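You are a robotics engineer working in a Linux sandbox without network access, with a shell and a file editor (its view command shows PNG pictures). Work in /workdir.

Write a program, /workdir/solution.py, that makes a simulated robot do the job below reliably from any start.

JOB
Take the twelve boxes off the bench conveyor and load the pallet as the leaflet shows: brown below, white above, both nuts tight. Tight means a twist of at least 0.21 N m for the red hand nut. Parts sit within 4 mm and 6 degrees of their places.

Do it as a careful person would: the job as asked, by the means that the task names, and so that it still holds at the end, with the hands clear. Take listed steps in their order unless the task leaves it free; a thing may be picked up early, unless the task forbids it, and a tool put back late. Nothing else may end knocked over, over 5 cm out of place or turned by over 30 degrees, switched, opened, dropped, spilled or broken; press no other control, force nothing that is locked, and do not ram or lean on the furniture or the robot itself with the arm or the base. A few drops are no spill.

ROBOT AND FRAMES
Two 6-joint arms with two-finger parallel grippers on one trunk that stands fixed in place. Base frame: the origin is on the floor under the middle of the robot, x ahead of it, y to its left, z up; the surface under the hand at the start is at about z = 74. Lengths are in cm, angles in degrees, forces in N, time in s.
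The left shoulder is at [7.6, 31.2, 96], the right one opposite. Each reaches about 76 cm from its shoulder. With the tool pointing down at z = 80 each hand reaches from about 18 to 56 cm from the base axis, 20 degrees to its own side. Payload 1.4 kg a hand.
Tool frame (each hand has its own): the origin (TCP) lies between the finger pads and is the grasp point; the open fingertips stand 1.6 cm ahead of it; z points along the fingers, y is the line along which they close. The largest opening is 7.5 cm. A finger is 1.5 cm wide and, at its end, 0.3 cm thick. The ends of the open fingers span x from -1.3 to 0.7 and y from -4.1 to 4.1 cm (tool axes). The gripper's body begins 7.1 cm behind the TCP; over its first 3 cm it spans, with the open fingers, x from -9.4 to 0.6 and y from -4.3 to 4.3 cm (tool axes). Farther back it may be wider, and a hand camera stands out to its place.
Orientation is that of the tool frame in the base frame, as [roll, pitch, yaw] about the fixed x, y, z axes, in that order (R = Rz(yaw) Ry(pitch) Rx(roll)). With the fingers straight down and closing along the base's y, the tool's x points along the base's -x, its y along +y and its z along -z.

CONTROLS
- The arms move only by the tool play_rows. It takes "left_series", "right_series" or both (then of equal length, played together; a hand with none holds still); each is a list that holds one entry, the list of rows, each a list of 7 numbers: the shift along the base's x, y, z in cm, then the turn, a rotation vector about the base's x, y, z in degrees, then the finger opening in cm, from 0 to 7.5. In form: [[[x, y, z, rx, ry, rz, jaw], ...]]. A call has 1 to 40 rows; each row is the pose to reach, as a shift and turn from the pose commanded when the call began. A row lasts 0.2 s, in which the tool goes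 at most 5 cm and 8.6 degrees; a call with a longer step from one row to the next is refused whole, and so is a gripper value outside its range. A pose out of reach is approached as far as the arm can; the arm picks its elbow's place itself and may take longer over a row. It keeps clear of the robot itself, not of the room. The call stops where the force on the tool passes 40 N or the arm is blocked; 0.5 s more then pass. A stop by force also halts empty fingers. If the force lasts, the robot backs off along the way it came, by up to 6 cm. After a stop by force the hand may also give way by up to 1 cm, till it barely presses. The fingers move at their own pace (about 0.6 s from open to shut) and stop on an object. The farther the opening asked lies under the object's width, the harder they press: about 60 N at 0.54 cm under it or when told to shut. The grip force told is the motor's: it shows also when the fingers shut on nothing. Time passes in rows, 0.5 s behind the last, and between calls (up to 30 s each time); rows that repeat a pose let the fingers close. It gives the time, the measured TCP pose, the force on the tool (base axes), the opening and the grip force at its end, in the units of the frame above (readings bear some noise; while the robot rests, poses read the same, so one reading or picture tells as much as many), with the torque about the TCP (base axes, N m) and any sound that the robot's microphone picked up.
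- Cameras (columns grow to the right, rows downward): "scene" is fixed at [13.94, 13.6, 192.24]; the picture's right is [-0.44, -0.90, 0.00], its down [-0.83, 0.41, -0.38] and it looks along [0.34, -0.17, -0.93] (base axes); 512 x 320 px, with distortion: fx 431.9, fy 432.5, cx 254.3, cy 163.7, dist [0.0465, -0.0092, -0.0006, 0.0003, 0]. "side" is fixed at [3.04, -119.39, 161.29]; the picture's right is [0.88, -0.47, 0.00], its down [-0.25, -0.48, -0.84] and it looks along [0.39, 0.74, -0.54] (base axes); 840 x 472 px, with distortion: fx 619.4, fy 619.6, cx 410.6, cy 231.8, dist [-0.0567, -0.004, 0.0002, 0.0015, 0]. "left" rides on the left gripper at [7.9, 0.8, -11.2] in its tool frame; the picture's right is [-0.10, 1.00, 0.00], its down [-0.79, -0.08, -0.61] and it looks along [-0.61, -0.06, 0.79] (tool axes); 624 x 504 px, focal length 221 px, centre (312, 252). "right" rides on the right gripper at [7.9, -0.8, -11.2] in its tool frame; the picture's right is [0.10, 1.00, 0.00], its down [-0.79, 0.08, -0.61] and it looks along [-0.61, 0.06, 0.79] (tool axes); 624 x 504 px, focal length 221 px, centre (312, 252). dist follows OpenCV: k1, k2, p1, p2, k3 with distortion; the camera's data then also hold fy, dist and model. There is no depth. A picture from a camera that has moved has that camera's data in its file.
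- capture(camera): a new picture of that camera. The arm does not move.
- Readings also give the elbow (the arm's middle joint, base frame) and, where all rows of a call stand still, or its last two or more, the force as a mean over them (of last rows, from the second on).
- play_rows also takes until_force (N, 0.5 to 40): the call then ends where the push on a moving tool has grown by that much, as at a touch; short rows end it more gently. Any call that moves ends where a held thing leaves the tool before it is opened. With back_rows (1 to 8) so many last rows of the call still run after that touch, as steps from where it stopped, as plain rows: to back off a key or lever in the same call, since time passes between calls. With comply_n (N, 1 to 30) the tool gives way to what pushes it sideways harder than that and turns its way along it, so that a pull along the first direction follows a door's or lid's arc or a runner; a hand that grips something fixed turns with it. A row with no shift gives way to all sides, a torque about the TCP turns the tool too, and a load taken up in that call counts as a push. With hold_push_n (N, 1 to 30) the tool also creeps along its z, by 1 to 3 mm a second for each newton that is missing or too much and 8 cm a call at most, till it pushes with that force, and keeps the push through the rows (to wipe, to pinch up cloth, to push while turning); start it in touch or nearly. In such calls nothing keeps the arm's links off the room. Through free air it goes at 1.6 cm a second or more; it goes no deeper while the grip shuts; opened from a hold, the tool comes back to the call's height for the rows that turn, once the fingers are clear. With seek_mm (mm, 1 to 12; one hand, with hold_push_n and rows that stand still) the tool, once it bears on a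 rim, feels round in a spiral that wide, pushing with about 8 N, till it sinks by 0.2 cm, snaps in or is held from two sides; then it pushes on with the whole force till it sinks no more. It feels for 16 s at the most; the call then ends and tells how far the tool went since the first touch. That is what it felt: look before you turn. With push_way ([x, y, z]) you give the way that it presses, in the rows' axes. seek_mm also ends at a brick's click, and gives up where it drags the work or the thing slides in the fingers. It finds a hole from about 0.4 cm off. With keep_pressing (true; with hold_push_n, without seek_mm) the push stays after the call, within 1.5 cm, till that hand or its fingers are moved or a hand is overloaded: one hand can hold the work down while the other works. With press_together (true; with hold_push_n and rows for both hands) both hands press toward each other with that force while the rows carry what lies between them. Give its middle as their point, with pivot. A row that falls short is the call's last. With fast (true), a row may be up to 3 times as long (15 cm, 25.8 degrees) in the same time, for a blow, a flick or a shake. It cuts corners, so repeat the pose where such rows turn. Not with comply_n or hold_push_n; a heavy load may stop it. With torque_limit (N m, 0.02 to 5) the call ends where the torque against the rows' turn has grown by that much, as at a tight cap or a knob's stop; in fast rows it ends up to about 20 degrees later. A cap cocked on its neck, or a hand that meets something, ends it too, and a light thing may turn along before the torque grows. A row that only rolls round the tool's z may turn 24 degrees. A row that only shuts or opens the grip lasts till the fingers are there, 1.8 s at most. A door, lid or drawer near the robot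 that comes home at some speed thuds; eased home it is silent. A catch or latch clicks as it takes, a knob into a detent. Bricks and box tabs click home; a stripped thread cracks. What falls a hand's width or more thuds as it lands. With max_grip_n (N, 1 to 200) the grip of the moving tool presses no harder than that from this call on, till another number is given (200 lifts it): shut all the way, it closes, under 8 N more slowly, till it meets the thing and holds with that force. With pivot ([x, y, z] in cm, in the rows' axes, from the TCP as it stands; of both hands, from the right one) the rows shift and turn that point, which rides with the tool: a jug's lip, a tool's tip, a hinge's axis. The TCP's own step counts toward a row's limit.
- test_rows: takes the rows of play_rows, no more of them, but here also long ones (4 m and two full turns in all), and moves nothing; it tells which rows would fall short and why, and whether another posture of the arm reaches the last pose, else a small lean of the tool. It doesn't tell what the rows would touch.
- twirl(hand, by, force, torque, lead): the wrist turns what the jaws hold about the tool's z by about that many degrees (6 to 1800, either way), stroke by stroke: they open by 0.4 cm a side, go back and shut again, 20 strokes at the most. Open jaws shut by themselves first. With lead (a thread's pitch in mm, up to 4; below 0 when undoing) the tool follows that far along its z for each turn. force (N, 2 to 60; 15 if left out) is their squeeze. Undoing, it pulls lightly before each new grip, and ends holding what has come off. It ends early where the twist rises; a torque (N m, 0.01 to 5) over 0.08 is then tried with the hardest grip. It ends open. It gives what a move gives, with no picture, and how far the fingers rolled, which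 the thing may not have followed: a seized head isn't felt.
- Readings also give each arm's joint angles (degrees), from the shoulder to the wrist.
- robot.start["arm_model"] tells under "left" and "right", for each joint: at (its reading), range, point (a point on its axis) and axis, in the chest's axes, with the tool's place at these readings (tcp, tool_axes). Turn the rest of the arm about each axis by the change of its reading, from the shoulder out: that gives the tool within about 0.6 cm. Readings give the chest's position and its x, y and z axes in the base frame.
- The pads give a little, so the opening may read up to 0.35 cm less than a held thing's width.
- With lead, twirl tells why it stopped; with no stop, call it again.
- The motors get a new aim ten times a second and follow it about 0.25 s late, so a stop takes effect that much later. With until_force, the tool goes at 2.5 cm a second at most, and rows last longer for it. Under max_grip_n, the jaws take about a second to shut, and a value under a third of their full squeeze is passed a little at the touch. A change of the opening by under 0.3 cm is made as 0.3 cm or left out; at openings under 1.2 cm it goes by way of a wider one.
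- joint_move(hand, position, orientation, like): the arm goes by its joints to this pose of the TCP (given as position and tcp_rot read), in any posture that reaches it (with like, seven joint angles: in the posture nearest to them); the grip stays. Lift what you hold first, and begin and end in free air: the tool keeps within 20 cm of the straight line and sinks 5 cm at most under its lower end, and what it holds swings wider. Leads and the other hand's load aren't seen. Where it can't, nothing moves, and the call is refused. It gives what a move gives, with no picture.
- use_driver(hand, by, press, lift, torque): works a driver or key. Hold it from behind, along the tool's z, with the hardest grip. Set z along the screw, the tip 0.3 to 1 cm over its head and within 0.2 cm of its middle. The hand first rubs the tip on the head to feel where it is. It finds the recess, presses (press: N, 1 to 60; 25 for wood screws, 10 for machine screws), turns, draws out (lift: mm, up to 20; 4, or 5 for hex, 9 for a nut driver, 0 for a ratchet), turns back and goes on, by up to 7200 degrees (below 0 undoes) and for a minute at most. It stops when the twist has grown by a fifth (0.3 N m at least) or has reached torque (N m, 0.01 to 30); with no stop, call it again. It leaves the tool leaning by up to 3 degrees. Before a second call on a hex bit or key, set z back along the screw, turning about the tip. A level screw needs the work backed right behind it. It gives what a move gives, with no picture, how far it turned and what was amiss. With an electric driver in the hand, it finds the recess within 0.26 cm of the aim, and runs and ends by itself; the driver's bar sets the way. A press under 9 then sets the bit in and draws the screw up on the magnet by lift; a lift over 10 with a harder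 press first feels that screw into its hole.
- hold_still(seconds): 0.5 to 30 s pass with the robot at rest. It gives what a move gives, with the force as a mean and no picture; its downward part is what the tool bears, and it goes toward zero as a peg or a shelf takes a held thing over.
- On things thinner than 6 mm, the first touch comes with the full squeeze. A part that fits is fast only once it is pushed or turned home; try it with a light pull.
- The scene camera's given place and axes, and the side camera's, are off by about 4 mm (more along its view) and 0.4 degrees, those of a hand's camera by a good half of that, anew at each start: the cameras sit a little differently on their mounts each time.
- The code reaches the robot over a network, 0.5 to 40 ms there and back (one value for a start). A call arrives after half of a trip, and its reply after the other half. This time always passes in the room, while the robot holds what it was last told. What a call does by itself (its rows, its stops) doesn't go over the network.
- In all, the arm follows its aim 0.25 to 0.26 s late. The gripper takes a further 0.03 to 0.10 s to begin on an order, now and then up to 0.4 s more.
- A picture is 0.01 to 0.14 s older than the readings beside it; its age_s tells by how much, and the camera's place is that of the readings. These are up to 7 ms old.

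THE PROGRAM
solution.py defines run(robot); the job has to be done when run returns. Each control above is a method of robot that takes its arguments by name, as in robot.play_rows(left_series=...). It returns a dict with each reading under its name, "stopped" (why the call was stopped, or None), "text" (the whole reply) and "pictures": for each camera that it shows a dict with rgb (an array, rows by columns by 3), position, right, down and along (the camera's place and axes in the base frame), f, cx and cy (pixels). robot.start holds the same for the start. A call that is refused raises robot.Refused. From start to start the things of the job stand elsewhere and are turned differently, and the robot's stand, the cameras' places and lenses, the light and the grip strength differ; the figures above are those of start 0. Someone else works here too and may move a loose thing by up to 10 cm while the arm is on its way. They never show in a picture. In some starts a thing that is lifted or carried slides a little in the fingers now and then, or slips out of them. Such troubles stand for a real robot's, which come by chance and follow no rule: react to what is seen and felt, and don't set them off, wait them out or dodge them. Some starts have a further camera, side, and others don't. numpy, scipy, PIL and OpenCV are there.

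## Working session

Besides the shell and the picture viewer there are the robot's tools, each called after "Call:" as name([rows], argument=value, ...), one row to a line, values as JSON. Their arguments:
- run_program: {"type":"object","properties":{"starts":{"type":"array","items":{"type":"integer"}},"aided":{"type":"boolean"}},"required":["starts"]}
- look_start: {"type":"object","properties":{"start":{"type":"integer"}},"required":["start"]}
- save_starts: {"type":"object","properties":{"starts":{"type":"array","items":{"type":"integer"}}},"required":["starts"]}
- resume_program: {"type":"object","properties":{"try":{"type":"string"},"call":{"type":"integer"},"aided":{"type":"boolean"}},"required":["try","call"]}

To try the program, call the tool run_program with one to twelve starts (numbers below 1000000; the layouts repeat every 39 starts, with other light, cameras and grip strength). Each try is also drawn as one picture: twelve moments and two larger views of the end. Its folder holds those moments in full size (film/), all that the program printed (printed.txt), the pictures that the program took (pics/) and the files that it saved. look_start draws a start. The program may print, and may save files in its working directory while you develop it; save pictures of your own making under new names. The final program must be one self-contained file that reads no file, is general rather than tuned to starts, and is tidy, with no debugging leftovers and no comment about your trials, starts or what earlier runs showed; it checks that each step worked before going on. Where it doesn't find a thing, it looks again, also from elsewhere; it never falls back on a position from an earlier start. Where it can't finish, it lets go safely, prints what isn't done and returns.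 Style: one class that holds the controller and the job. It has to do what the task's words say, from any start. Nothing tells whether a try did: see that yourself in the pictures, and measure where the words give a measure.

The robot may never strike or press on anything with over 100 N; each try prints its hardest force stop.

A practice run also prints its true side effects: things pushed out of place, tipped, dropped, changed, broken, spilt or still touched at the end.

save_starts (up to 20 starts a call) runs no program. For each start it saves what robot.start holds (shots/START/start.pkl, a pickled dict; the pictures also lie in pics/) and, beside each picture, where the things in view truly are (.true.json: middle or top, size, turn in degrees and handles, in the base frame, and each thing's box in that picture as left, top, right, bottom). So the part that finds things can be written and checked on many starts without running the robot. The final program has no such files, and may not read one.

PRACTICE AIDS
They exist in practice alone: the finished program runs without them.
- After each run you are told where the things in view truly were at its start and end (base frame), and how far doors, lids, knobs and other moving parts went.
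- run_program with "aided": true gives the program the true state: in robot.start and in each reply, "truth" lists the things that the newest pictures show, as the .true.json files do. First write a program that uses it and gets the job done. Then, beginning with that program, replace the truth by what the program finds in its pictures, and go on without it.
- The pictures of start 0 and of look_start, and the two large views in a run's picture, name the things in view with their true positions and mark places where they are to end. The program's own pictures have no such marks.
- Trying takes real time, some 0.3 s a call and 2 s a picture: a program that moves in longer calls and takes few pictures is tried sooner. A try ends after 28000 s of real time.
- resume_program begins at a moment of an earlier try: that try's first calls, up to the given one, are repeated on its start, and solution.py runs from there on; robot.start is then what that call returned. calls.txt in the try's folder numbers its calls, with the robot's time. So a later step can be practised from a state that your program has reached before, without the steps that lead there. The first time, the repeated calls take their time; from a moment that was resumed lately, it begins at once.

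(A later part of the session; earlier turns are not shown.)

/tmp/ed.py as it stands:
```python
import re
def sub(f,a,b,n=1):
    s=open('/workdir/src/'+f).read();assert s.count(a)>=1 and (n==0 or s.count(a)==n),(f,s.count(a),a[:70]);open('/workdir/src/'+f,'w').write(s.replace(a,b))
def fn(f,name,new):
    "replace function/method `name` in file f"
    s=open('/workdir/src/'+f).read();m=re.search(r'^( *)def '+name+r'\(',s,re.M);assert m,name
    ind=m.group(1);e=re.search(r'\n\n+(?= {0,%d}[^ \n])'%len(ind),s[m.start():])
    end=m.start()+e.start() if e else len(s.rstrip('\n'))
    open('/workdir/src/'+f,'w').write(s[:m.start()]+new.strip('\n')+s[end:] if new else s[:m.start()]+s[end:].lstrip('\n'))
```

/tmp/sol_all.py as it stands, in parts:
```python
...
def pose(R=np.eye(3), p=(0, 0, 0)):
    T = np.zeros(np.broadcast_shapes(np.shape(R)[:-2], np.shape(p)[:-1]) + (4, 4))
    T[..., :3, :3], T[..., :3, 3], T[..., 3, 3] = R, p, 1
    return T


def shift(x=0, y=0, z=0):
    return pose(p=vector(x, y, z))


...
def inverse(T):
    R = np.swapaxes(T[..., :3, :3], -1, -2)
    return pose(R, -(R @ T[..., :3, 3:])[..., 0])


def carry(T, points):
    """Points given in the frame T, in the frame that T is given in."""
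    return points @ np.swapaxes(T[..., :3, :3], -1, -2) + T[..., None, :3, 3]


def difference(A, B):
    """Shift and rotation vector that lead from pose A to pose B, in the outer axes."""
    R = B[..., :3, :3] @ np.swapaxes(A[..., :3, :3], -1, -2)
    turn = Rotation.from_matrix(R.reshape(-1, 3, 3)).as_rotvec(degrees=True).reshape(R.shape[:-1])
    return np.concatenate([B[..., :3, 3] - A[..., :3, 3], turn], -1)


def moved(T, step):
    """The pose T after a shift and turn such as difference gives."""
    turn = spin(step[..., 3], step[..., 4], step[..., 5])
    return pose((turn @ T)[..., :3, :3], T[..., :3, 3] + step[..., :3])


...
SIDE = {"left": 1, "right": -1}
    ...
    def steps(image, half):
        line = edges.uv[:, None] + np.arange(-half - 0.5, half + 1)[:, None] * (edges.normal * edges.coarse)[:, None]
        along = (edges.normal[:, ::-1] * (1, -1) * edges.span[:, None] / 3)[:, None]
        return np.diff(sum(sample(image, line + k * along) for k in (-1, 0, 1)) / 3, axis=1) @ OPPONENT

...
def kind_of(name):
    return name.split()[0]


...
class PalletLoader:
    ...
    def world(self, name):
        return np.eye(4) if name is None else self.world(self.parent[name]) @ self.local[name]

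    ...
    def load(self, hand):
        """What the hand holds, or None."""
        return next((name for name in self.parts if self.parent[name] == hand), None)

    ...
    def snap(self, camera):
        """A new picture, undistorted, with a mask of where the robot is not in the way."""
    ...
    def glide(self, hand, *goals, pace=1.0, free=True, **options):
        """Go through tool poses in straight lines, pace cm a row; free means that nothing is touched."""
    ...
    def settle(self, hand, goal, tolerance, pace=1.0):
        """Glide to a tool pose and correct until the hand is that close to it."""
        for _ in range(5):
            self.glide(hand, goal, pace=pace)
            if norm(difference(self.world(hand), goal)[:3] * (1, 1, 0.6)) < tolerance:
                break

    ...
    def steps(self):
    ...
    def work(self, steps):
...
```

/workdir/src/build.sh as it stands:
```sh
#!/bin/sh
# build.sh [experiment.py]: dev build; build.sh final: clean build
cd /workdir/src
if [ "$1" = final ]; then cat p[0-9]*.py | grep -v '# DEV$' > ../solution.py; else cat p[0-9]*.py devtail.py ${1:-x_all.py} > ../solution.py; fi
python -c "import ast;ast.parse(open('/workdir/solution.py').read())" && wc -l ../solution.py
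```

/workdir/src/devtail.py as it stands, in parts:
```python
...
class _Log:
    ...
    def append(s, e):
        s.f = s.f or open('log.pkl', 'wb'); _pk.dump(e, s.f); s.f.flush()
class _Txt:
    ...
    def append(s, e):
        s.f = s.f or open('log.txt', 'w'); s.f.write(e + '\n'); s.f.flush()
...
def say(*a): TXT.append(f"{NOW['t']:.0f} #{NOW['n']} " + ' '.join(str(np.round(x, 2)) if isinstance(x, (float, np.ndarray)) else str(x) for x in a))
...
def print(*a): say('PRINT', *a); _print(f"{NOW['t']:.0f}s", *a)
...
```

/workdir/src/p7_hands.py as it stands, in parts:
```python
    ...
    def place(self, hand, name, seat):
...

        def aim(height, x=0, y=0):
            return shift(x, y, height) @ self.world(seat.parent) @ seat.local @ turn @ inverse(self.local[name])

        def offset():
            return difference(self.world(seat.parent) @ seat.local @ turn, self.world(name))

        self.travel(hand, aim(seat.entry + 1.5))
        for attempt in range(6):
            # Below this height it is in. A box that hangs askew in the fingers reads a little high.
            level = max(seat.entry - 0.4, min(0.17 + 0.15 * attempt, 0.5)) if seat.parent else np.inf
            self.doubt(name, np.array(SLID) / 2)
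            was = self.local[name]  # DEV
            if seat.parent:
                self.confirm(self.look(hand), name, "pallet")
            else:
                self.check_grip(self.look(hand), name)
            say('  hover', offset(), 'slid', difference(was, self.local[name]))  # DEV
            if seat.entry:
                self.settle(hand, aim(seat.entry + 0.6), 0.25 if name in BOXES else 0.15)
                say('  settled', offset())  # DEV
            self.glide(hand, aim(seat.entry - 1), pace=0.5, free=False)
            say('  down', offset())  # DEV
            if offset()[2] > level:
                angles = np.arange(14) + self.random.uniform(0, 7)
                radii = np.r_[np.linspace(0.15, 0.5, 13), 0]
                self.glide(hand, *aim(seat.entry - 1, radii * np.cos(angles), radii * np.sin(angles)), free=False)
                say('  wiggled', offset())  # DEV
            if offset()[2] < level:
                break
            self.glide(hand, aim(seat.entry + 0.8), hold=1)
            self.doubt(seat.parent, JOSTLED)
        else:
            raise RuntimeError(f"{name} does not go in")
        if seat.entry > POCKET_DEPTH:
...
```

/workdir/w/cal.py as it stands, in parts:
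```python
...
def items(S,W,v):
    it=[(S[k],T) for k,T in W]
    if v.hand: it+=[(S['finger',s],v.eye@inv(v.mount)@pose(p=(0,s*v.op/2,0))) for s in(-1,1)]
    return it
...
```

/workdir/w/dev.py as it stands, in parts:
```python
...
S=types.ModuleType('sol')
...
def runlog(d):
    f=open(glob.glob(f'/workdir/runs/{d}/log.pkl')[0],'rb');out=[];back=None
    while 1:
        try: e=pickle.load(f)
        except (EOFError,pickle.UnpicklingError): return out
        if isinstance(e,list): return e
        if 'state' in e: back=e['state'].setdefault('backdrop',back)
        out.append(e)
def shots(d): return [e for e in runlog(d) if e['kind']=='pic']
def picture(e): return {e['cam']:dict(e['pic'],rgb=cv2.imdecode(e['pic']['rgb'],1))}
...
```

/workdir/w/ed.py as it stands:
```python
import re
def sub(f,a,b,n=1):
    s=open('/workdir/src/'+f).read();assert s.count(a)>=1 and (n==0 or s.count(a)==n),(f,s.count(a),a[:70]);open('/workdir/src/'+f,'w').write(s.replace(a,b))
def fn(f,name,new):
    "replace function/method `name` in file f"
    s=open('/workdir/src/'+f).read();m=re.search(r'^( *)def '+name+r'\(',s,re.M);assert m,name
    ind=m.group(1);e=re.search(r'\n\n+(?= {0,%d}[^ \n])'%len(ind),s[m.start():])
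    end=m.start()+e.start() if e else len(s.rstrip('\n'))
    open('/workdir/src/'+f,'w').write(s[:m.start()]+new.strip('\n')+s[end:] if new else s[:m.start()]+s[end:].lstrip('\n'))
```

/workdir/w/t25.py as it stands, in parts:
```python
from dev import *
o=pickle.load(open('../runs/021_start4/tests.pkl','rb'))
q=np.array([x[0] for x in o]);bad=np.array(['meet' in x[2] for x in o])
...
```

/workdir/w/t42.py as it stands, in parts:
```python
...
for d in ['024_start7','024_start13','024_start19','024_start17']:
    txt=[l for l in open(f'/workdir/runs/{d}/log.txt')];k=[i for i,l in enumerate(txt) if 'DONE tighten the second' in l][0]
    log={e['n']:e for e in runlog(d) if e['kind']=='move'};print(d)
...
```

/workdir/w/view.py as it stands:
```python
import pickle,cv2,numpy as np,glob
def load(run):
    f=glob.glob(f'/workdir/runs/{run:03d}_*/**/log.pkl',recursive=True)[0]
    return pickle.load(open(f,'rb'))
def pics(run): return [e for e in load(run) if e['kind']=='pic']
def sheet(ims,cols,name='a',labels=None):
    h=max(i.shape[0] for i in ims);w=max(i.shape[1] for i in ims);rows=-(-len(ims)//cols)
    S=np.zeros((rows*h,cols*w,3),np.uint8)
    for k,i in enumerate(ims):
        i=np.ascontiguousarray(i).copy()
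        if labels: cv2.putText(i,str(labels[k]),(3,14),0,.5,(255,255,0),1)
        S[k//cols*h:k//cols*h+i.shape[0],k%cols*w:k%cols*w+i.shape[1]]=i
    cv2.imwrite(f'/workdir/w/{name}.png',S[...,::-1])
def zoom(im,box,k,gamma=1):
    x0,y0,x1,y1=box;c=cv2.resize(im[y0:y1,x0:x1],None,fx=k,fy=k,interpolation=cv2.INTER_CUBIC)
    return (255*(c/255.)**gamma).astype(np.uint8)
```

```bash
cd /workdir/w; cat > t45.py <<'E'
from dev import *
for d in sys.argv[1:]:
    rel={};out=[]
    log=runlog(d)
    for e in log:
        if e['kind']=='pic' and e['cam'] in SIDE:
            p=e['pic'];u,_,v=np.linalg.svd(np.c_[p["right"],p["down"],p["along"]]);C=pose(u@v,p['position']);R=e['state']['reading'][e['cam']]
            rel.setdefault(e['cam'],inverse(R)@C);D=difference(R,C@inverse(rel[e['cam']]))
            if norm(D[:3])>.15: out.append((e['n'],D.round(1)))
    print(d,out)
log={e['n']:e for e in runlog('024_start7')}
for n in (153,155,156,163,165):
    r=log[n]['reply'];print(n,{k:v for k,v in r.items() if k.startswith('left')})
print(np.array(log[153]['kw']['left_series'][0])[-8:])
E
python t45.py 024_start7 024_start17 024_start19 023_start46
```

```text
024_start7 [(21, array([-0. , -0.2,  0. ,  0. , -0. , -0.1])), (80, array([-0.2, -0. ,  0.1, -0.1,  0. , -0. ])), (220, array([-0.1,  0. ,  0.1,  0. ,  0. , -0. ])), (228, array([-0.1, -0. ,  0.1, -0. ,  0. , -0. ])), (253, array([-0. ,  0.1, -0.1,  0.2,  0.2,  0.1])), (280, array([-0.1, -0. ,  0.1, -0. ,  0.1,  0.1])), (286, array([-0.1, -0. ,  0.1,  0. ,  0. , -0. ])), (293, array([-0.1, -0. ,  0.1, -0. ,  0. , -0. ])), (304, array([-0.1, -0.1,  0.1, -0. , -0. ,  0. ])), (382, array([ 0. , -0.2, -0. , -0. , -0. , -0.1])), (391, array([-0. , -0.2, -0. , -0. , -0.1, -0.1])), (418, array([-0. , -0.2, -0. , -0. , -0. , -0.1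])), (425, array([ 0. , -0.2, -0. ,  0. , -0.1, -0.1])), (436, array([-0. , -0.2, -0. , -0. , -0.1, -0. ])), (443, array([ 0. , -0.2, -0. ,  0.1, -0.1, -0.1])), (447, array([ 0. , -0.2, -0.1,  0. , -0.1, -0.1])), (451, array([ 0. , -0.2, -0. , -0. , -0.1, -0.1])), (453, array([ 0. , -0.1, -0.1,  0. , -0.1,  0. ])), (464, array([-0. , -0.2, -0. , -0. , -0.1, -0.1])), (483, array([-0.2, -0.1, -0. , -0.1, -0. , -0.1])), (512, array([-0.2, -0. ,  0. , -0.1,  0. , -0. ])), (531, array([-0.1, -0. ,  0. , -0. ,  0.1, -0.1])), (550, array([-0.2, -0. ,  0. , -0.1,  0. , -0. ])), (569, array([-0.2, -0. ,  0. , -0. ,  0. , -0.1])), (588, array([-0.1, -0.1, -0. , -0.1, -0. , -0.1])), (601, array([-0.2, -0.1, -0. , -0.1,  0.1, -0. ])), (606, array([-0.2, -0.1,  0. ,  0. , -0. , -0.1]))]
024_start17 [(72, array([-0.1,  0. , -0.1,  0.1,  0.2,  0. ])), (438, array([-0.1,  0.2,  0. , -0.2,  0.1, -0. ])), (442, array([-0. ,  0.2,  0. , -0.1,  0.1, -0. ])), (444, array([-0. ,  0.2,  0. , -0.1,  0.1,  0. ])), (453, array([-0. ,  0.1,  0. , -0.1,  0. ,  0. ])), (570, array([-0.1,  0.1,  0.1, -0.1,  0.1,  0. ])), (576, array([-0.1,  0.2,  0. , -0.1,  0.1,  0. ])), (594, array([-0. ,  0.2,  0. , -0.1,  0. ,  0. ])), (602, array([-0. ,  0.2,  0. , -0.1,  0.1, -0. ])), (646, array([ 0.1,  0.1,  0. ,  0. ,  0.2, -0. ])), (751, array([0.1, 0.1, 0. , 0.1, 0.2, 0.1])), (764, array([ 0.1,  0.1,  0. ,  0. ,  0.2, -0. ])), (937, array([-0. ,  0.1, -0.1, -0.1,  0. , -0. ]))]
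024_start19 [(25, array([-0.1, -0.1, -0.1, -0. , -0. , -0. ])), (38, array([-0.1,  0.1, -0.1, -0.1,  0. ,  0. ])), (40, array([-0.2, -0.1, -0. ,  0. , -0.1, -0. ])), (47, array([-0.1, -0.1, -0. , -0.1,  0. ,  0. ])), (70, array([-0.1, -0.1,  0. , -0. ,  0. ,  0.1])), (112, array([-0. ,  0.1,  0. , -0.1,  0. ,  0. ])), (119, array([ 0. ,  0.1,  0.1, -0.1, -0. ,  0. ])), (269, array([-0. ,  0.2,  0. , -0. , -0.1,  0.1])), (311, array([-0. ,  0.1,  0. , -0.1,  0. , -0. ])), (338, array([-0. ,  0.1,  0.1, -0. , -0. ,  0. ])), (346, array([-0.1, -0.1, -0. , -0.1, -0. ,  0. ])), (352, array([-0.1, -0.1, -0. , -0. ,  0. , -0. ])), (409, array([-0. ,  0.2,  0. , -0.1,  0. ,  0.1])), (450, array([-0.1,  0.1,  0. , -0. , -0. ,  0.1])), (457, array([-0. ,  0.1,  0.1, -0.1,  0. , -0. ])), (551, array([-0.1, -0. ,  0.1, -0. ,  0. ,  0.1])), (556, array([-0.2, -0. ,  0. , -0. ,  0.2, -0. ])), (569, array([-0. ,  0.2,  0. , -0. , -0. ,  0. ])), (573, array([-0.1, -0. , -0. , -0. ,  0. ,  0. ])), (579, array([-0.1, -0. , -0. , -0. ,  0. ,  0. ])), (596, array([-0.2, -0. , -0. , -0. , -0. , -0. ])), (602, array([-0.1,  0.1, -0. , -0. ,  0.1,  0. ])), (609, array([-0.1,  0.1, -0.1, -0.1,  0. ,  0. ])), (809, array([-0.1,  0.1,  0. , -0. ,  0. , -0. ])), (828, array([-0.1,  0.1,  0. , -0. , -0. , -0. ])), (847, array([-0.1,  0.2, -0. ,  0. ,  0. ,  0. ])), (885, array([-0. ,  0.2,  0. , -0.1,  0. ,  0. ])), (894, array([-0.1,  0.1,  0. , -0.1,  0. ,  0.1]))]
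023_start46 [(16, array([-0.2,  0. ,  0. ,  0. , -0. ,  0. ])), (21, array([-0.2,  0.1,  0. , -0.1, -0.1, -0. ])), (43, array([-0.1,  0.2, -0. , -0.1, -0.1, -0. ])), (393, array([-0.2, -0. , -0. ,  0. , -0.1,  0.1])), (518, array([-0.1, -0. , -0. ,  0.1, -0.1,  0. ])), (610, array([-0.2,  0.1,  0. , -0. , -0. ,  0. ])), (617, array([-0.2,  0.2,  0. , -0. , -0. ,  0. ])), (628, array([-0.2,  0.2,  0. , -0. , -0.1, -0. ])), (635, array([-0.2,  0.2,  0. , -0.1, -0. ,  0. ])), (654, array([-0.2,  0.1,  0. , -0.1, -0.1, -0. ])), (658, array([-0.2,  0.1,  0. ,  0. , -0.1, -0. ]))]
153 {'left_position': [66.92, 23.45, 87.81], 'left_tcp_rot': [154.2, 17.5, 82.3], 'left_wrist_force': [-7.5, 0.3, -1.1], 'left_torque': [0.01, -0.04, -0.02], 'left_opening': 7.1, 'left_gripper_force': 0.1, 'left_joint angles': [5.6, 63.5, 0.0, 35.1, 55.0, 73.4, -84.1], 'left_elbow': [31.49, 27.49, 107.8], "left joints allow a turn about the tool's z of": [30.0, -10.0]}
155 {'left_position': [69.77, 23.47, 87.83], 'left_tcp_rot': [148.7, 17.9, 80.9], 'left_wrist_force': [-8.8, 0.5, -0.6], 'left_torque': [0.01, -0.05, -0.02], 'left_opening': 7.1, 'left_gripper_force': 0.0, 'left_joint angles': [5.2, 68.7, 0.0, 27.3, 52.3, 72.7, -83.9], 'left_elbow': [32.5, 27.6, 105.61], "left joints allow a turn about the tool's z of": [30.0, 0.0]}
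156 {'left_position': [68.55, 23.45, 84.71], 'left_tcp_rot': [153.2, 18.0, 82.2], 'left_wrist_force': [-23.1, 1.0, -0.7], 'left_torque': [-0.06, -0.11, -0.04], 'left_opening': 7.12, 'left_gripper_force': 0.4, 'left_joint angles': [5.3, 70.3, 0.0, 29.2, 53.1, 72.9, -83.9], 'left_elbow': [32.71, 27.5, 104.9], "left joints allow a turn about the tool's z of": [30.0, 0.0]}
163 {'left_position': [67.59, 23.59, 89.71], 'left_tcp_rot': [-146.7, -3.7, -90.6], 'left_wrist_force': [-1.7, -0.5, 0.0], 'left_torque': [-0.02, 0.05, 0.01], 'left_opening': 7.5, 'left_gripper_force': 0.1, 'left_joint angles': [1.1, 53.8, 0.0, 54.7, 38.0, 87.2, 92.5], 'left_elbow': [29.3, 29.51, 111.6], "left joints allow a turn about the tool's z of": [40.0, -20.0]}
165 {'left_position': [67.86, 23.44, 84.79], 'left_tcp_rot': [-148.9, -2.9, -91.3], 'left_wrist_force': [-10.9, 1.5, -0.2], 'left_torque': [-0.01, -0.04, -0.03], 'left_opening': 7.5, 'left_gripper_force': 0.0, 'left_joint angles': [1.3, 59.4, 0.0, 54.2, 35.3, 87.5, 91.5], 'left_elbow': [30.69, 29.4, 109.38], "left joints allow a turn about the tool's z of": [50.0, -20.0]}
[[ 19.62  -6.59   6.13   5.4  -13.2  -54.89   7.09]
 [ 21.41  -8.1    6.46   6.62 -15.45 -61.73   7.09]
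 [ 22.88  -9.55   6.74   7.81 -17.54 -67.79   7.09]
 [ 24.25 -11.15   7.02   9.16 -19.82 -74.03   7.09]
 [ 25.39 -12.7    7.28  10.52 -22.02 -79.77   7.09]
 [ 26.37 -12.99   6.35  11.34 -23.17 -81.63   7.09]
 [ 26.85 -12.45   5.15  11.5  -23.06 -81.32   7.09]
 [ 26.85 -12.45   5.15  11.5  -23.06 -81.32   7.09]]
```

```bash
cd /workdir/w; python - <<'E'
from ed import *
sub('p7_hands.py','''        def aim(height, x=0, y=0):
            return shift(x, y, height) @ self.world(seat.parent) @ seat.local @ turn @ inverse(self.local[name])
''','''        def aim(height, ahead=0):
            tool = shift(z=height) @ self.world(seat.parent) @ seat.local @ turn @ inverse(self.local[name])
            return pose(p=ahead * np.cross(tool[:3, 1], (0, 0, 1))) @ tool
''')
sub('p7_hands.py','''        for attempt in range(6):
''','''        for attempt, ahead in enumerate((0, 0, 0.3, -0.3, 0.55, -0.55)):    # the camera judges distance worst
''')
sub('p7_hands.py',"self.settle(hand, aim(seat.entry + 0.6), ","self.settle(hand, aim(seat.entry + 0.6, ahead), ")
sub('p7_hands.py','''            self.glide(hand, aim(seat.entry - 1), pace=0.5, free=False)
''','''            pressed = aim(seat.entry - 1, ahead)
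            self.glide(hand, pressed, pace=0.5, free=False)
''')
sub('p7_hands.py',"*aim(seat.entry - 1, radii * np.cos(angles), radii * np.sin(angles)), free=False)","*shift(radii * np.cos(angles), radii * np.sin(angles)) @ pressed, free=False)")
E
for d in ../runs/0*; do grep -H -B3 -A9 -E "PRINT.*(left the tool|slipped)" $d/log.txt 2>/dev/null| grep -E "PRINT|search" | sed 's/  */ /g; s/\.\.\/runs\///; s/\/log.txt//; s/the commanded.*//; s/Trouble: the//' | cut -c1-130; done
```

```text
015_start42:298 #173 PRINT Trouble: white box 1 has slipped out
015_start42-308 #181 search scene camera white box 1 0.5695624 [-0.01 -0. 1. 61.85 29.5 79.23]
015_start42:504 #285 PRINT  left arm was stopped: stopped in row 5 (left hand): the held thing left the tool; 
015_start42-515 #293 search scene camera white box 5 0.62454325 [-0. 0. 1. 43.67 28.92 79.05]
015_start72:164 #100 PRINT  right arm was stopped: stopped in row 7 (right hand): the held thing left the tool; 
015_start72-176 #108 search scene camera brown box 4 0.6567547 [-1. 0.01 -0.01 30.44 26.16 75.97]
016_start26:346 #196 PRINT  left arm was stopped: stopped in row 9 (left hand): the held thing left the tool; 
016_start26-356 #204 search scene camera brown box 5 0.44 [-0.92 0.16 -0.37 64.06 23.19 86.03]
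016_start26-366 #206 PRINT Trouble: no arm can bring brown box 5 to its place
023_start26:1438 #833 PRINT  right arm was stopped: stopped in row 10 (right hand): the held thing left the tool; 
023_start26-1450 #841 search scene camera pallet 0.71 [-0. -0.01 1. 50.44 -8.58 74.25]
023_start46:361 #215 PRINT  left arm was stopped: stopped in row 5 (left hand): the held thing left the tool; 
023_start46-372 #223 search scene camera brown box 6 0.71 [-0.01 0.01 1. 45.43 9.6 78.75]
023_start46:1626 #960 PRINT  right arm was stopped: stopped in row 9 (right hand): the held thing left the tool; 
023_start46-1638 #968 search scene camera pallet 0.74 [ 0.01 0.01 1. 53.4 -17.11 74.29]
023_start51:296 #165 PRINT  left arm was stopped: stopped in row 3 (left hand): the held thing left the tool; 
023_start51-309 #174 search scene camera brown box 6 0.61 [ 0. 0. 1. 65.75 27.65 79.25]
023_start51:1410 #817 PRINT  right arm was stopped: stopped in row 9 (right hand): the held thing left the tool; 
023_start51-1422 #825 search scene camera pallet 0 
023_start51-1430 #828 search scene camera pallet 0 
024_start17:360 #192 PRINT  right arm was stopped: stopped in row 5 (right hand): the held thing left the tool; 
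024_start17-378 #204 search scene camera brown box 2 0.69 [-0. 0.01 1. 39.22 16.09 78.91]
024_start24:362 #222 PRINT  right arm was stopped: stopped in row 5 (right hand): the held thing left the tool; 
024_start24-374 #230 search scene camera white box 2 0.57 [-0.07 -0.01 1. 40.72 15.36 78.37]
024_start24:483 #277 PRINT  left arm was stopped: stopped in row 5 (left hand): the held thing left the tool; 
024_start24-494 #285 search scene camera white box 4 0.6 [-0. 0.01 1. 51.49 17.25 78.38]
```

```bash
cd /workdir/src; cat > drop.py <<'E'
def dropper(L, plan, rows=(5, 13)):
    "practice only: let go of parts in mid-carry. plan: kind -> (probability, most)"
    rng = np.random.default_rng(int(abs(sum(L.robot.start['left_position'])) * 100)); done = Counter(); spy = L.robot; real = spy.play_rows; seen = set()
    def play_rows(**kw):
        hand = 'left' if 'left_series' in kw else 'right'; name = L.load(hand); S = np.array(kw[hand + '_series'][0])
        if not name or name in seen or norm(S[-1, :3]) < 12: return real(**kw)
        seen.add(name); p, most = plan.get(kind_of(name), (0, 0))
        if done[kind_of(name)] >= most or rng.random() > p: return real(**kw)
        done[kind_of(name)] += 1; r = min(len(S), int(rng.integers(*rows))); S = S[:r]; S[-2:, 6] = min(7.5, L.opening[hand] + 1.5)
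        reply = real(**{hand + '_series': [S.tolist()]}); say('DROP', name, r, reply[hand + '_position'])
        at = pose(Rotation.from_euler('xyz', reply[hand + '_tcp_rot'], degrees=True).as_matrix(), reply[hand + '_position'])
        row = np.r_[difference(moved(L.command[hand], S[-1, :6]), at), 0].tolist()
        return dict(real(**{hand + '_series': [[row] * 6]}), stopped='dropped for practice')
    spy.play_rows = play_rows
E
cat drop.py > x5.py; cat >> x5.py <<'E'
def job(L):
    dropper(L, dict(brown=(.5, 2), white=(.5, 2)))
    L.work(L.steps()[:5] + L.steps()[-1:]); L.snap('scene')
E
./build.sh x5.py
```

```text
1900 ../solution.py
```

Call:
run_program(starts=[38,8,18,21,25,27,29,30], aided=true)

```text
start 38: the program ran to its end; ended at 1076 s after 547 calls; force stops 0; side effects: none; picture: runs/025_start38/film.png
truly, at the start (base frame, cm): transit pallet middle [58.7, -17.5, 81.8], turned -83.0 degrees; brown coupon box middle [37.3, 17.9, 81.7], turned -90.0 degrees; white coupon box middle [43.2, 18.3, 81.7], turned -86.0 degrees; white coupon box middle [49.7, 18.1, 81.7], turned -98.0 degrees; brown coupon box middle [56.5, 18.4, 81.7], turned -92.0 degrees; white coupon box middle [62.9, 18.1, 81.7], turned -89.0 degrees; brown coupon box middle [68.6, 17.9, 81.7], turned -88.0 degrees; white coupon box middle [37.3, 6.1, 81.7], turned -89.0 degrees; brown coupon box middle [43.6, 5.7, 81.7], turned -91.0 degrees; brown coupon box middle [50.1, 6.0, 81.7], turned -92.0 degrees; white coupon box middle [57.3, 5.6, 81.7], turned -90.0 degrees; brown coupon box middle [62.9, 6.2, 81.7], turned -90.0 degrees; white coupon box middle [69.1, 5.7, 81.7], turned -82.0 degrees; layer plate middle [42.4, -58.0, 75.8],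 turned 86.0 degrees; corner post middle [39.0, -7.7, 80.2], turned -90.0 degrees; corner post middle [39.0, -12.9, 80.2], turned -90.0 degrees
truly, at the end (base frame, cm): transit pallet middle [51.4, -18.2, 81.8], turned -91.0 degrees; brown coupon box middle [51.4, -24.2, 78.9], turned 89.0 degrees; white coupon box middle [51.6, -12.0, 84.7], turned -91.0 degrees; white coupon box middle [45.8, -24.2, 84.7], turned -91.0 degrees; brown coupon box middle [51.6, -12.1, 78.9], turned -91.0 degrees; white coupon box middle [57.4, -12.2, 84.7], turned 89.0 degrees; brown coupon box middle [45.8, -24.1, 78.9], turned -91.0 degrees; white coupon box middle [57.0, -24.4, 84.7], turned -91.0 degrees; brown coupon box middle [57.2, -12.3, 78.9], turned -91.0 degrees; brown coupon box middle [57.0, -24.6, 78.9], turned -91.0 degrees; white coupon box middle [51.5, -24.3, 84.7], turned -91.0 degrees; brown coupon box middle [46.1, -12.1, 78.9], turned -91.0 degrees; white coupon box middle [46.2, -11.8, 84.7], turned 89.0 degrees; layer plate middle [51.5, -18.1, 83.4], turned 89.0 degrees; corner post middle [39.0, -7.7, 80.2], turned -90.0 degrees; corner post middle [39.0, -12.9, 80.2], turned -90.0 degrees
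174s Trouble: the right arm was stopped: dropped for practice
381s Trouble: the left arm was stopped: dropped for practice
644s Trouble: the left arm was stopped: dropped for practice
741s Trouble: the left arm was stopped: dropped for practice
827s Trouble: white box 3 cannot be placed as it is held
880s Trouble: the left camera does not see what it should
wall 1538 cpu 237 MB 394

start 8: the program ran to its end; ended at 282 s after 118 calls; force stops 0; side effects: none; picture: runs/025_start8/film.png
truly, at the start (base frame, cm): transit pallet middle [49.8, -12.2, 81.8], turned -74.0 degrees; brown coupon box middle [26.9, 28.9, 81.7], turned -90.0 degrees; white coupon box middle [33.7, 28.0, 81.7], turned -89.0 degrees; white coupon box middle [40.1, 28.1, 81.7], turned -89.0 degrees; brown coupon box middle [46.5, 28.2, 81.7], turned -84.0 degrees; white coupon box middle [52.9, 28.1, 81.7], turned -89.0 degrees; brown coupon box middle [59.3, 27.8, 81.7], turned -91.0 degrees; white coupon box middle [27.3, 16.0, 81.7], turned -89.0 degrees; brown coupon box middle [34.2, 15.3, 81.7], turned -86.0 degrees; brown coupon box middle [40.5, 15.7, 81.7], turned -91.0 degrees; white coupon box middle [46.7, 15.3, 81.7], turned -86.0 degrees; brown coupon box middle [54.0, 16.3, 81.7], turned -90.0 degrees; white coupon box middle [60.6, 15.8, 81.7], turned -90.0 degrees; layer plate middle [32.4, -42.7, 75.8], turned -91.0 degrees; corner post middle [29.0, 2.3, 80.2], turned -90.0 degrees; corner post middle [29.0, -2.9, 80.2], turned -90.0 degrees
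truly, at the end (base frame, cm): transit pallet middle [45.6, -12.4, 81.8], turned -75.0 degrees; brown coupon box middle [26.9, 28.9, 81.7], turned -90.0 degrees; white coupon box middle [33.7, 28.0, 81.7], turned -89.0 degrees; white coupon box middle [40.1, 28.1, 81.7], turned -89.0 degrees; brown coupon box middle [46.5, 28.2, 81.7], turned -84.0 degrees; white coupon box middle [52.9, 28.1, 81.7], turned -89.0 degrees; brown coupon box middle [59.3, 27.8, 81.7], turned -91.0 degrees; white coupon box middle [27.3, 16.0, 81.7], turned -89.0 degrees; brown coupon box middle [46.5, 15.0, 87.1], turned -81.0 degrees; brown coupon box middle [40.5, 15.7, 81.7], turned -91.0 degrees; white coupon box middle [46.9, 15.3, 81.7], turned -85.0 degrees; brown coupon box middle [54.0, 16.3, 81.7], turned -90.0 degrees; white coupon box middle [60.6, 15.8, 81.7], turned -90.0 degrees; layer plate middle [32.4, -42.7, 75.8], turned -91.0 degrees; corner post middle [29.0, 2.3, 80.2], turned -90.0 degrees; corner post middle [29.0, -2.9, 80.2], turned -90.0 degrees
121s Trouble: the right arm was stopped: dropped for practice
144s Trouble: brown box 2 is not where it was
163s Trouble: brown box 2 is not where it was
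182s Trouble: brown box 2 is not where it was
200s Trouble: brown box 2 is not where it was
220s Trouble: brown box 2 is not where it was
244s Trouble: brown box 2 is not where it was
268s Trouble: brown box 2 is not where it was
268s Not done: load the brown boxes; lay the plate on; load the white boxes; clear the hands
wall 452 cpu 100 MB 389

start 18: the program ran to its end; ended at 530 s after 213 calls; force stops 0; side effects: none; picture: runs/025_start18/film.png
truly, at the start (base frame, cm): transit pallet middle [53.2, -18.8, 81.8], turned -90.0 degrees; brown coupon box middle [27.3, 17.7, 81.7], turned -87.0 degrees; white coupon box middle [33.6, 18.7, 81.7], turned -86.0 degrees; white coupon box middle [40.2, 18.8, 81.7], turned -90.0 degrees; brown coupon box middle [47.3, 17.8, 81.7], turned -90.0 degrees; white coupon box middle [52.6, 17.9, 81.7], turned -88.0 degrees; brown coupon box middle [59.3, 17.8, 81.7], turned -91.0 degrees; white coupon box middle [27.4, 5.3, 81.7], turned -89.0 degrees; brown coupon box middle [33.7, 6.2, 81.7], turned -89.0 degrees; brown coupon box middle [39.8, 5.3, 81.7], turned -95.0 degrees; white coupon box middle [46.8, 6.1, 81.7], turned -84.0 degrees; brown coupon box middle [52.9, 6.2, 81.7], turned -90.0 degrees; white coupon box middle [59.3, 6.2, 81.7], turned -91.0 degrees; layer plate middle [31.6, -49.6, 75.8], turned -94.0 degrees; corner post middle [29.0, -7.7, 80.2], turned -90.0 degrees; corner post middle [29.0, -12.9, 80.2], turned -90.0 degrees
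truly, at the end (base frame, cm): transit pallet middle [49.3, -19.1, 81.8], turned -92.0 degrees; brown coupon box middle [28.9, 15.4, 84.1], turned -85.0 degrees; white coupon box middle [33.6, 18.7, 81.7], turned -86.0 degrees; white coupon box middle [40.2, 18.8, 81.7], turned -90.0 degrees; brown coupon box middle [47.3, 17.8, 81.7], turned -90.0 degrees; white coupon box middle [55.6, 18.4, 81.7], turned -88.0 degrees; brown coupon box middle [49.6, -13.0, 78.9], turned -92.0 degrees; white coupon box middle [27.4, 5.2, 81.7], turned -89.0 degrees; brown coupon box middle [39.6, 6.5, 80.8], turned -95.0 degrees; brown coupon box middle [55.2, -13.3, 78.9], turned -93.0 degrees; white coupon box middle [46.8, 6.1, 81.7], turned -84.0 degrees; brown coupon box middle [54.7, -25.3, 78.9], turned 88.0 degrees; white coupon box middle [59.3, 6.2, 81.7], turned -91.0 degrees; layer plate middle [31.6, -49.6, 75.8], turned -94.0 degrees; corner post middle [29.0, -7.7, 80.2], turned -90.0 degrees; corner post middle [29.0, -12.9, 80.2], turned -90.0 degrees
150s Trouble: the right arm was stopped: dropped for practice
213s Trouble: the right camera does not see what it should
252s Trouble: brown box 2 is not where it was
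277s Trouble: brown box 2 is not where it was
301s Trouble: brown box 2 is not where it was
387s Trouble: the left arm was stopped: dropped for practice
410s Trouble: brown box 2 is not where it was
513s Trouble: the right camera does not see what it should
513s Not done: load the brown boxes; lay the plate on; load the white boxes; clear the hands
wall 778 cpu 172 MB 389

start 21: the program ran to its end; ended at 643 s after 293 calls; force stops 0; side effects: none; picture: runs/025_start21/film.png
truly, at the start (base frame, cm): transit pallet middle [52.9, -17.8, 81.8], turned 90.0 degrees; brown coupon box middle [37.3, 17.9, 81.7], turned -90.0 degrees; white coupon box middle [44.4, 18.4, 81.7], turned -94.0 degrees; white coupon box middle [50.1, 18.1, 81.7], turned -89.0 degrees; brown coupon box middle [55.9, 18.4, 81.7], turned -86.0 degrees; white coupon box middle [62.3, 17.7, 81.7], turned -89.0 degrees; brown coupon box middle [69.9, 18.4, 81.7], turned -91.0 degrees; white coupon box middle [37.1, 5.6, 81.7], turned -88.0 degrees; brown coupon box middle [44.3, 6.1, 81.7], turned -89.0 degrees; brown coupon box middle [50.1, 6.2, 81.7], turned -91.0 degrees; white coupon box middle [56.5, 5.9, 81.7], turned -90.0 degrees; brown coupon box middle [62.9, 6.2, 81.7], turned -90.0 degrees; white coupon box middle [69.7, 6.3, 81.7], turned -88.0 degrees; layer plate middle [41.0, -59.3, 75.8], turned 92.0 degrees; corner post middle [39.0, -7.7, 80.2], turned -90.0 degrees; corner post middle [39.0, -12.9, 80.2], turned -90.0 degrees
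truly, at the end (base frame, cm): transit pallet middle [51.2, -18.1, 81.8], turned 87.0 degrees; brown coupon box middle [56.6, -24.4, 78.9], turned -93.0 degrees; white coupon box middle [44.4, 18.4, 81.7], turned -94.0 degrees; white coupon box middle [50.1, 18.1, 81.7], turned -89.0 degrees; brown coupon box middle [51.6, -12.1, 78.9], turned -93.0 degrees; white coupon box middle [38.2, 18.0, 81.7], turned -90.0 degrees; brown coupon box middle [46.0, -11.8, 78.9], turned -93.0 degrees; white coupon box middle [37.1, 5.6, 81.7], turned -88.0 degrees; brown coupon box middle [57.0, -12.4, 78.9], turned -93.0 degrees; brown coupon box middle [51.1, -24.4, 78.9], turned -93.0 degrees; white coupon box middle [48.4, 31.9, 76.7], turned 1.0 degrees; brown coupon box middle [67.0, 6.8, 81.7], turned -90.0 degrees; white coupon box middle [70.7, 6.6, 81.7], turned -90.0 degrees; layer plate middle [41.0, -59.3, 75.8], turned 92.0 degrees; corner post middle [39.0, -7.7, 80.2], turned -90.0 degrees; corner post middle [39.0, -12.9, 80.2], turned -90.0 degrees
110s Trouble: the right arm was stopped: dropped for practice
149s Trouble: the right arm was stopped: dropped for practice
172s Trouble: brown box 1 is not where it was
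200s Trouble: brown box 1 is not where it was
384s Trouble: the right arm was stopped: stopped in row 6 (right hand): the arm was blocked (hand on something outside); the commanded pose is now the measured one
523s Trouble: the fingers missed brown box 1
580s Trouble: something is in the way of the right fingers
630s Trouble: something is in the way of the right fingers
630s Not done: load the brown boxes; lay the plate on; load the white boxes; clear the hands
wall 916 cpu 169 MB 384

start 25: the program ran to its end; ended at 1078 s after 437 calls; force stops 0; side effects: none; picture: runs/025_start25/film.png
truly, at the start (base frame, cm): transit pallet middle [52.3, -10.4, 81.8], turned -91.0 degrees; brown coupon box middle [27.3, 27.9, 81.7], turned -90.0 degrees; white coupon box middle [33.7, 28.0, 81.7], turned -89.0 degrees; white coupon box middle [40.1, 28.1, 81.7], turned -89.0 degrees; brown coupon box middle [46.4, 28.1, 81.7], turned -89.0 degrees; white coupon box middle [52.9, 28.1, 81.7], turned -89.0 degrees; brown coupon box middle [58.7, 28.7, 81.7], turned -93.0 degrees; white coupon box middle [27.9, 15.7, 81.7], turned -91.0 degrees; brown coupon box middle [34.4, 15.3, 81.7], turned -87.0 degrees; brown coupon box middle [40.1, 16.2, 81.7], turned -91.0 degrees; white coupon box middle [46.6, 16.3, 81.7], turned -97.0 degrees; brown coupon box middle [52.9, 16.2, 81.7], turned -90.0 degrees; white coupon box middle [60.1, 15.5, 81.7], turned -93.0 degrees; layer plate middle [30.9, -42.5, 75.8], turned -91.0 degrees; corner post middle [29.0, 2.3, 80.2], turned -90.0 degrees; corner post middle [29.0, -2.9, 80.2], turned -90.0 degrees
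truly, at the end (base frame, cm): transit pallet middle [49.2, -11.1, 81.8], turned -94.0 degrees; brown coupon box middle [55.2, -5.2, 78.9], turned -93.0 degrees; white coupon box middle [55.5, 16.1, 80.8], turned -99.0 degrees; white coupon box middle [55.1, -5.4, 84.7], turned -93.0 degrees; brown coupon box middle [44.1, -4.6, 78.9], turned -94.0 degrees; white coupon box middle [49.6, -4.9, 84.7], turned -94.0 degrees; brown coupon box middle [43.3, -17.0, 78.9], turned -94.0 degrees; white coupon box middle [27.9, 15.7, 81.7], turned -91.0 degrees; brown coupon box middle [48.9, -17.3, 78.9], turned -94.0 degrees; brown coupon box middle [49.5, -5.1, 78.9], turned -93.0 degrees; white coupon box middle [54.4, -17.7, 84.7], turned -93.0 degrees; brown coupon box middle [54.5, -17.5, 78.9], turned -93.0 degrees; white coupon box middle [60.2, 15.5, 81.7], turned -96.0 degrees; layer plate middle [49.1, -11.0, 83.4], turned -94.0 degrees; corner post middle [29.0, 2.3, 80.2], turned -90.0 degrees; corner post middle [29.0, -2.9, 80.2], turned -90.0 degrees
88s Trouble: the left arm was stopped: dropped for practice
116s Trouble: brown box 6 is not where it was
203s Trouble: the right arm was stopped: dropped for practice
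236s Trouble: brown box 1 is not where it was
325s Trouble: brown box 2 is not where it was
567s Trouble: brown box 6 is not where it was
716s Trouble: the left arm was stopped: dropped for practice
856s Trouble: something is in the way of the right fingers
896s Trouble: something is in the way of the right fingers
929s Trouble: something is in the way of the left fingers
963s Trouble: something is in the way of the right fingers
998s Trouble: something is in the way of the left fingers
1041s Trouble: something is in the way of the left fingers
1068s Trouble: something is in the way of the left fingers
1068s Not done: load the white boxes; clear the hands
wall 1550 cpu 347 MB 393

start 27: the program ran to its end; ended at 1374 s after 520 calls; force stops 0; side effects: pal white was dropped, not set down; pal white was dropped, not set down; pal brown was dropped, not set down; pal brown was dropped, not set down; picture: runs/025_start27/film.png
truly, at the start (base frame, cm): transit pallet middle [44.5, -9.5, 81.8], turned -74.0 degrees; brown coupon box middle [22.1, 28.7, 81.7], turned -90.0 degrees; white coupon box middle [28.7, 28.1, 81.7], turned -91.0 degrees; white coupon box middle [35.3, 28.1, 81.7], turned -101.0 degrees; brown coupon box middle [41.5, 28.2, 81.7], turned -91.0 degrees; white coupon box middle [46.8, 28.7, 81.7], turned -90.0 degrees; brown coupon box middle [53.7, 29.2, 81.9], turned -94.0 degrees; white coupon box middle [22.7, 16.0, 81.7], turned -85.0 degrees; brown coupon box middle [28.7, 16.2, 81.7], turned -89.0 degrees; brown coupon box middle [35.6, 16.1, 81.7], turned -93.0 degrees; white coupon box middle [41.9, 15.6, 81.7], turned -96.0 degrees; brown coupon box middle [48.2, 15.9, 81.7], turned -97.0 degrees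; white coupon box middle [55.1, 16.6, 81.7], turned -86.0 degrees; layer plate middle [26.8, -46.3, 75.8], turned -88.0 degrees; corner post middle [24.0, 2.3, 80.2], turned -90.0 degrees; corner post middle [24.0, -2.9, 80.2], turned -90.0 degrees
truly, at the end (base frame, cm): transit pallet middle [44.5, -9.5, 81.8], turned -74.0 degrees; white coupon box middle [43.0, -3.5, 84.7], turned -75.0 degrees; white coupon box middle [46.4, -15.4, 84.7], turned 105.0 degrees; brown coupon box middle [43.0, -3.6, 78.9], turned 106.0 degrees; white coupon box middle [48.3, -1.9, 84.7], turned -75.0 degrees; brown coupon box middle [48.4, -2.1, 78.9], turned 106.0 degrees; white coupon box middle [40.9, -16.9, 84.7], turned -75.0 degrees; brown coupon box middle [40.8, -17.1, 78.9], turned -75.0 degrees; brown coupon box middle [37.5, -4.9, 78.9], turned 106.0 degrees; white coupon box middle [51.6, -14.0, 84.7], turned -75.0 degrees; brown coupon box middle [51.6, -13.7, 78.9], turned 106.0 degrees; white coupon box middle [56.3, -9.8, 77.2], turned -83.0 degrees; layer plate middle [44.6, -9.4, 83.4], turned -74.0 degrees; corner post middle [23.3, 2.2, 80.2], turned -90.0 degrees; corner post middle [24.0, -2.9, 80.2], turned -90.0 degrees; corner post middle [24.0, -8.1, 80.2], turned -90.0 degrees
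71s Trouble: the right arm was stopped: dropped for practice
117s Trouble: the right arm was stopped: dropped for practice
145s Trouble: something is in the way of the right fingers
229s Trouble: brown box 4 does not go in
616s Trouble: the left arm was stopped: dropped for practice
662s Trouble: white box 1 is not where it was
765s Trouble: the left arm was stopped: dropped for practice
872s Trouble: the fingers missed white box 1
964s Trouble: the right arm was stopped: stopped in row 3 (right hand): the held thing left the tool; the commanded pose is now the measured one
1170s Trouble: the fingers missed white box 1
1274s Trouble: white box 1 is not where it was
1366s Trouble: the left arm was stopped: out of reach
1366s Not done: load the white boxes; clear the hands
wall 2082 cpu 574 MB 394

start 29: the program ran to its end; ended at 478 s after 204 calls; force stops 0; side effects: none; picture: runs/025_start29/film.png
truly, at the start (base frame, cm): transit pallet middle [51.7, -15.6, 81.8], turned -91.0 degrees; brown coupon box middle [32.3, 22.9, 81.7], turned -90.0 degrees; white coupon box middle [38.2, 23.4, 81.7], turned -88.0 degrees; white coupon box middle [45.1, 23.1, 81.7], turned -89.0 degrees; brown coupon box middle [52.4, 22.8, 81.7], turned -89.0 degrees; white coupon box middle [58.6, 23.5, 81.7], turned -89.0 degrees; brown coupon box middle [64.4, 23.7, 81.7], turned -96.0 degrees; white coupon box middle [32.3, 11.0, 81.7], turned -89.0 degrees; brown coupon box middle [38.4, 11.6, 81.7], turned -93.0 degrees; brown coupon box middle [45.1, 11.2, 81.7], turned -91.0 degrees; white coupon box middle [52.0, 11.0, 81.7], turned -89.0 degrees; brown coupon box middle [58.4, 11.0, 81.7], turned -93.0 degrees; white coupon box middle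 [64.4, 11.4, 81.7], turned -89.0 degrees; layer plate middle [36.8, -44.3, 75.8], turned -84.0 degrees; corner post middle [34.0, -2.7, 80.2], turned -90.0 degrees; corner post middle [34.0, -7.9, 80.2], turned -90.0 degrees
truly, at the end (base frame, cm): transit pallet middle [50.5, -15.9, 81.8], turned -92.0 degrees; brown coupon box middle [56.5, 7.3, 86.2], turned -85.0 degrees; white coupon box middle [38.2, 23.4, 81.7], turned -88.0 degrees; white coupon box middle [45.1, 23.1, 81.7], turned -89.0 degrees; brown coupon box middle [50.8, -9.8, 78.9], turned -92.0 degrees; white coupon box middle [58.6, 23.5, 81.7], turned -89.0 degrees; brown coupon box middle [64.4, 23.7, 81.7], turned -96.0 degrees; white coupon box middle [32.3, 11.0, 81.7], turned -89.0 degrees; brown coupon box middle [56.3, -10.1, 78.9], turned -92.0 degrees; brown coupon box middle [55.9, -22.3, 78.9], turned -92.0 degrees; white coupon box middle [51.9, 10.9, 81.7], turned -89.0 degrees; brown coupon box middle [58.5, 11.0, 81.7], turned -92.0 degrees; white coupon box middle [64.4, 11.4, 81.7], turned -89.0 degrees; layer plate middle [36.8, -44.3, 75.8], turned -84.0 degrees; corner post middle [34.0, -2.7, 80.2], turned -90.0 degrees; corner post middle [34.0, -7.9, 80.2], turned -90.0 degrees
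130s Trouble: the right camera does not see what it should
167s Trouble: the right arm was stopped: dropped for practice
283s Trouble: the right arm was stopped: dropped for practice
311s Trouble: brown box 2 is not where it was
333s Trouble: brown box 2 is not where it was
370s Trouble: brown box 4 is not where it was
400s Trouble: brown box 4 is not where it was
460s Trouble: brown box 4 is not where it was
460s Not done: load the brown boxes; lay the plate on; load the white boxes; clear the hands
wall 704 cpu 145 MB 393

start 30: the program ran to its end; ended at 1262 s after 486 calls; force stops 0; side effects: none; picture: runs/025_start30/film.png
truly, at the start (base frame, cm): transit pallet middle [54.1, -24.1, 81.8], turned -86.0 degrees; brown coupon box middle [32.3, 12.9, 81.7], turned -90.0 degrees; white coupon box middle [38.2, 13.4, 81.7], turned -93.0 degrees; white coupon box middle [45.7, 12.9, 81.7], turned -84.0 degrees; brown coupon box middle [51.9, 13.1, 81.7], turned -94.0 degrees; white coupon box middle [57.9, 13.1, 81.7], turned -89.0 degrees; brown coupon box middle [64.3, 12.8, 81.7], turned -91.0 degrees; white coupon box middle [32.5, 1.2, 81.7], turned -92.0 degrees; brown coupon box middle [39.8, 1.3, 81.7], turned -90.0 degrees; brown coupon box middle [45.1, 1.2, 81.7], turned -91.0 degrees; white coupon box middle [50.9, 1.0, 81.7], turned -94.0 degrees; brown coupon box middle [57.2, 0.2, 81.7], turned -90.0 degrees; white coupon box middle [64.8, 1.1, 81.7], turned -80.0 degrees; layer plate middle [37.4, -58.6, 75.8], turned -82.0 degrees; corner post middle [34.0, -12.7, 80.2], turned -90.0 degrees; corner post middle [34.0, -17.9, 80.2], turned -90.0 degrees
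truly, at the end (base frame, cm): transit pallet middle [49.4, -24.6, 81.8], turned -90.0 degrees; brown coupon box middle [49.6, -30.7, 78.9], turned 90.0 degrees; white coupon box middle [36.0, 24.9, 79.0], turned -164.0 degrees; white coupon box middle [49.5, -30.8, 84.7], turned -89.0 degrees; brown coupon box middle [49.5, -18.5, 78.9], turned -90.0 degrees; white coupon box middle [49.3, -18.6, 84.7], turned -90.0 degrees; brown coupon box middle [43.9, -18.4, 78.9], turned -90.0 degrees; white coupon box middle [54.9, -30.7, 84.7], turned 90.0 degrees; brown coupon box middle [44.0, -30.8, 78.9], turned -90.0 degrees; brown coupon box middle [55.0, -18.5, 78.9], turned -90.0 degrees; white coupon box middle [54.9, -18.5, 84.7], turned -90.0 degrees; brown coupon box middle [55.2, -30.7, 78.9], turned -90.0 degrees; white coupon box middle [43.7, -18.7, 84.7], turned -90.0 degrees; layer plate middle [49.3, -24.7, 83.4], turned -90.0 degrees; corner post middle [34.0, -12.7, 80.2], turned -90.0 degrees; corner post middle [34.0, -17.9, 80.2], turned -90.0 degrees
112s Trouble: the right arm was stopped: dropped for practice
133s Trouble: brown box 5 is not where it was
160s Trouble: brown box 5 is not where it was
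189s Trouble: brown box 5 is not where it was
286s Trouble: the right arm was stopped: dropped for practice
558s Trouble: the right arm was stopped: dropped for practice
603s Trouble: the right arm was stopped: dropped for practice
758s Trouble: something is in the way of the right fingers
922s Trouble: the right camera does not see what it should
946s Trouble: the right camera does not see what it should
970s Trouble: the right camera does not see what it should
993s Trouble: the right camera does not see what it should
1247s Trouble: white box 2 is not where it was
1247s Not done: load the white boxes; clear the hands
wall 1828 cpu 452 MB 393
```

```bash
cd /workdir/w; grep RSS ../runs/025_start27/log.txt; cat > t46.py <<'E'
from dev import *
S.say=lambda *a:0
ims=[];lab=[];cases=[]
for s in [38,8,18,21,25,27,29,30]:
    d=f'025_start{s}';sh=shots(d)
    for l in open(f'/workdir/runs/{d}/log.txt'):
        if ' DROP ' in l:
            w=l.split();n=int(w[1][1:]);name=' '.join(w[3:6])
            es=[e for e in sh if e['n']>n];sc=[e for e in es if e['cam']=='scene'][0];h=[e for e in es if e['cam']!='scene'][0]
            ims.append(picture(h)[h['cam']]['rgb'][20:300,130:500]);lab.append(f"{s}:{sc['n']},{h['n']} {name[0]}{name[-1]} r{w[6]} z{w[-1][:-1]}")
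print(sc['truth'][1])
sheet(ims,5,labels=lab)
E
python t46.py
```

```text
0 #0 RSS 92
9 #5 RSS 136
26 #8 RSS 366
{'name': 'brown coupon box', 'centre': [49.6, -30.6, 78.9], 'size': [10.0, 3.6, 5.4], 'yaw': 90.0, 'tilt': 0, 'foot_top_z': [76.2, 81.6]}
```

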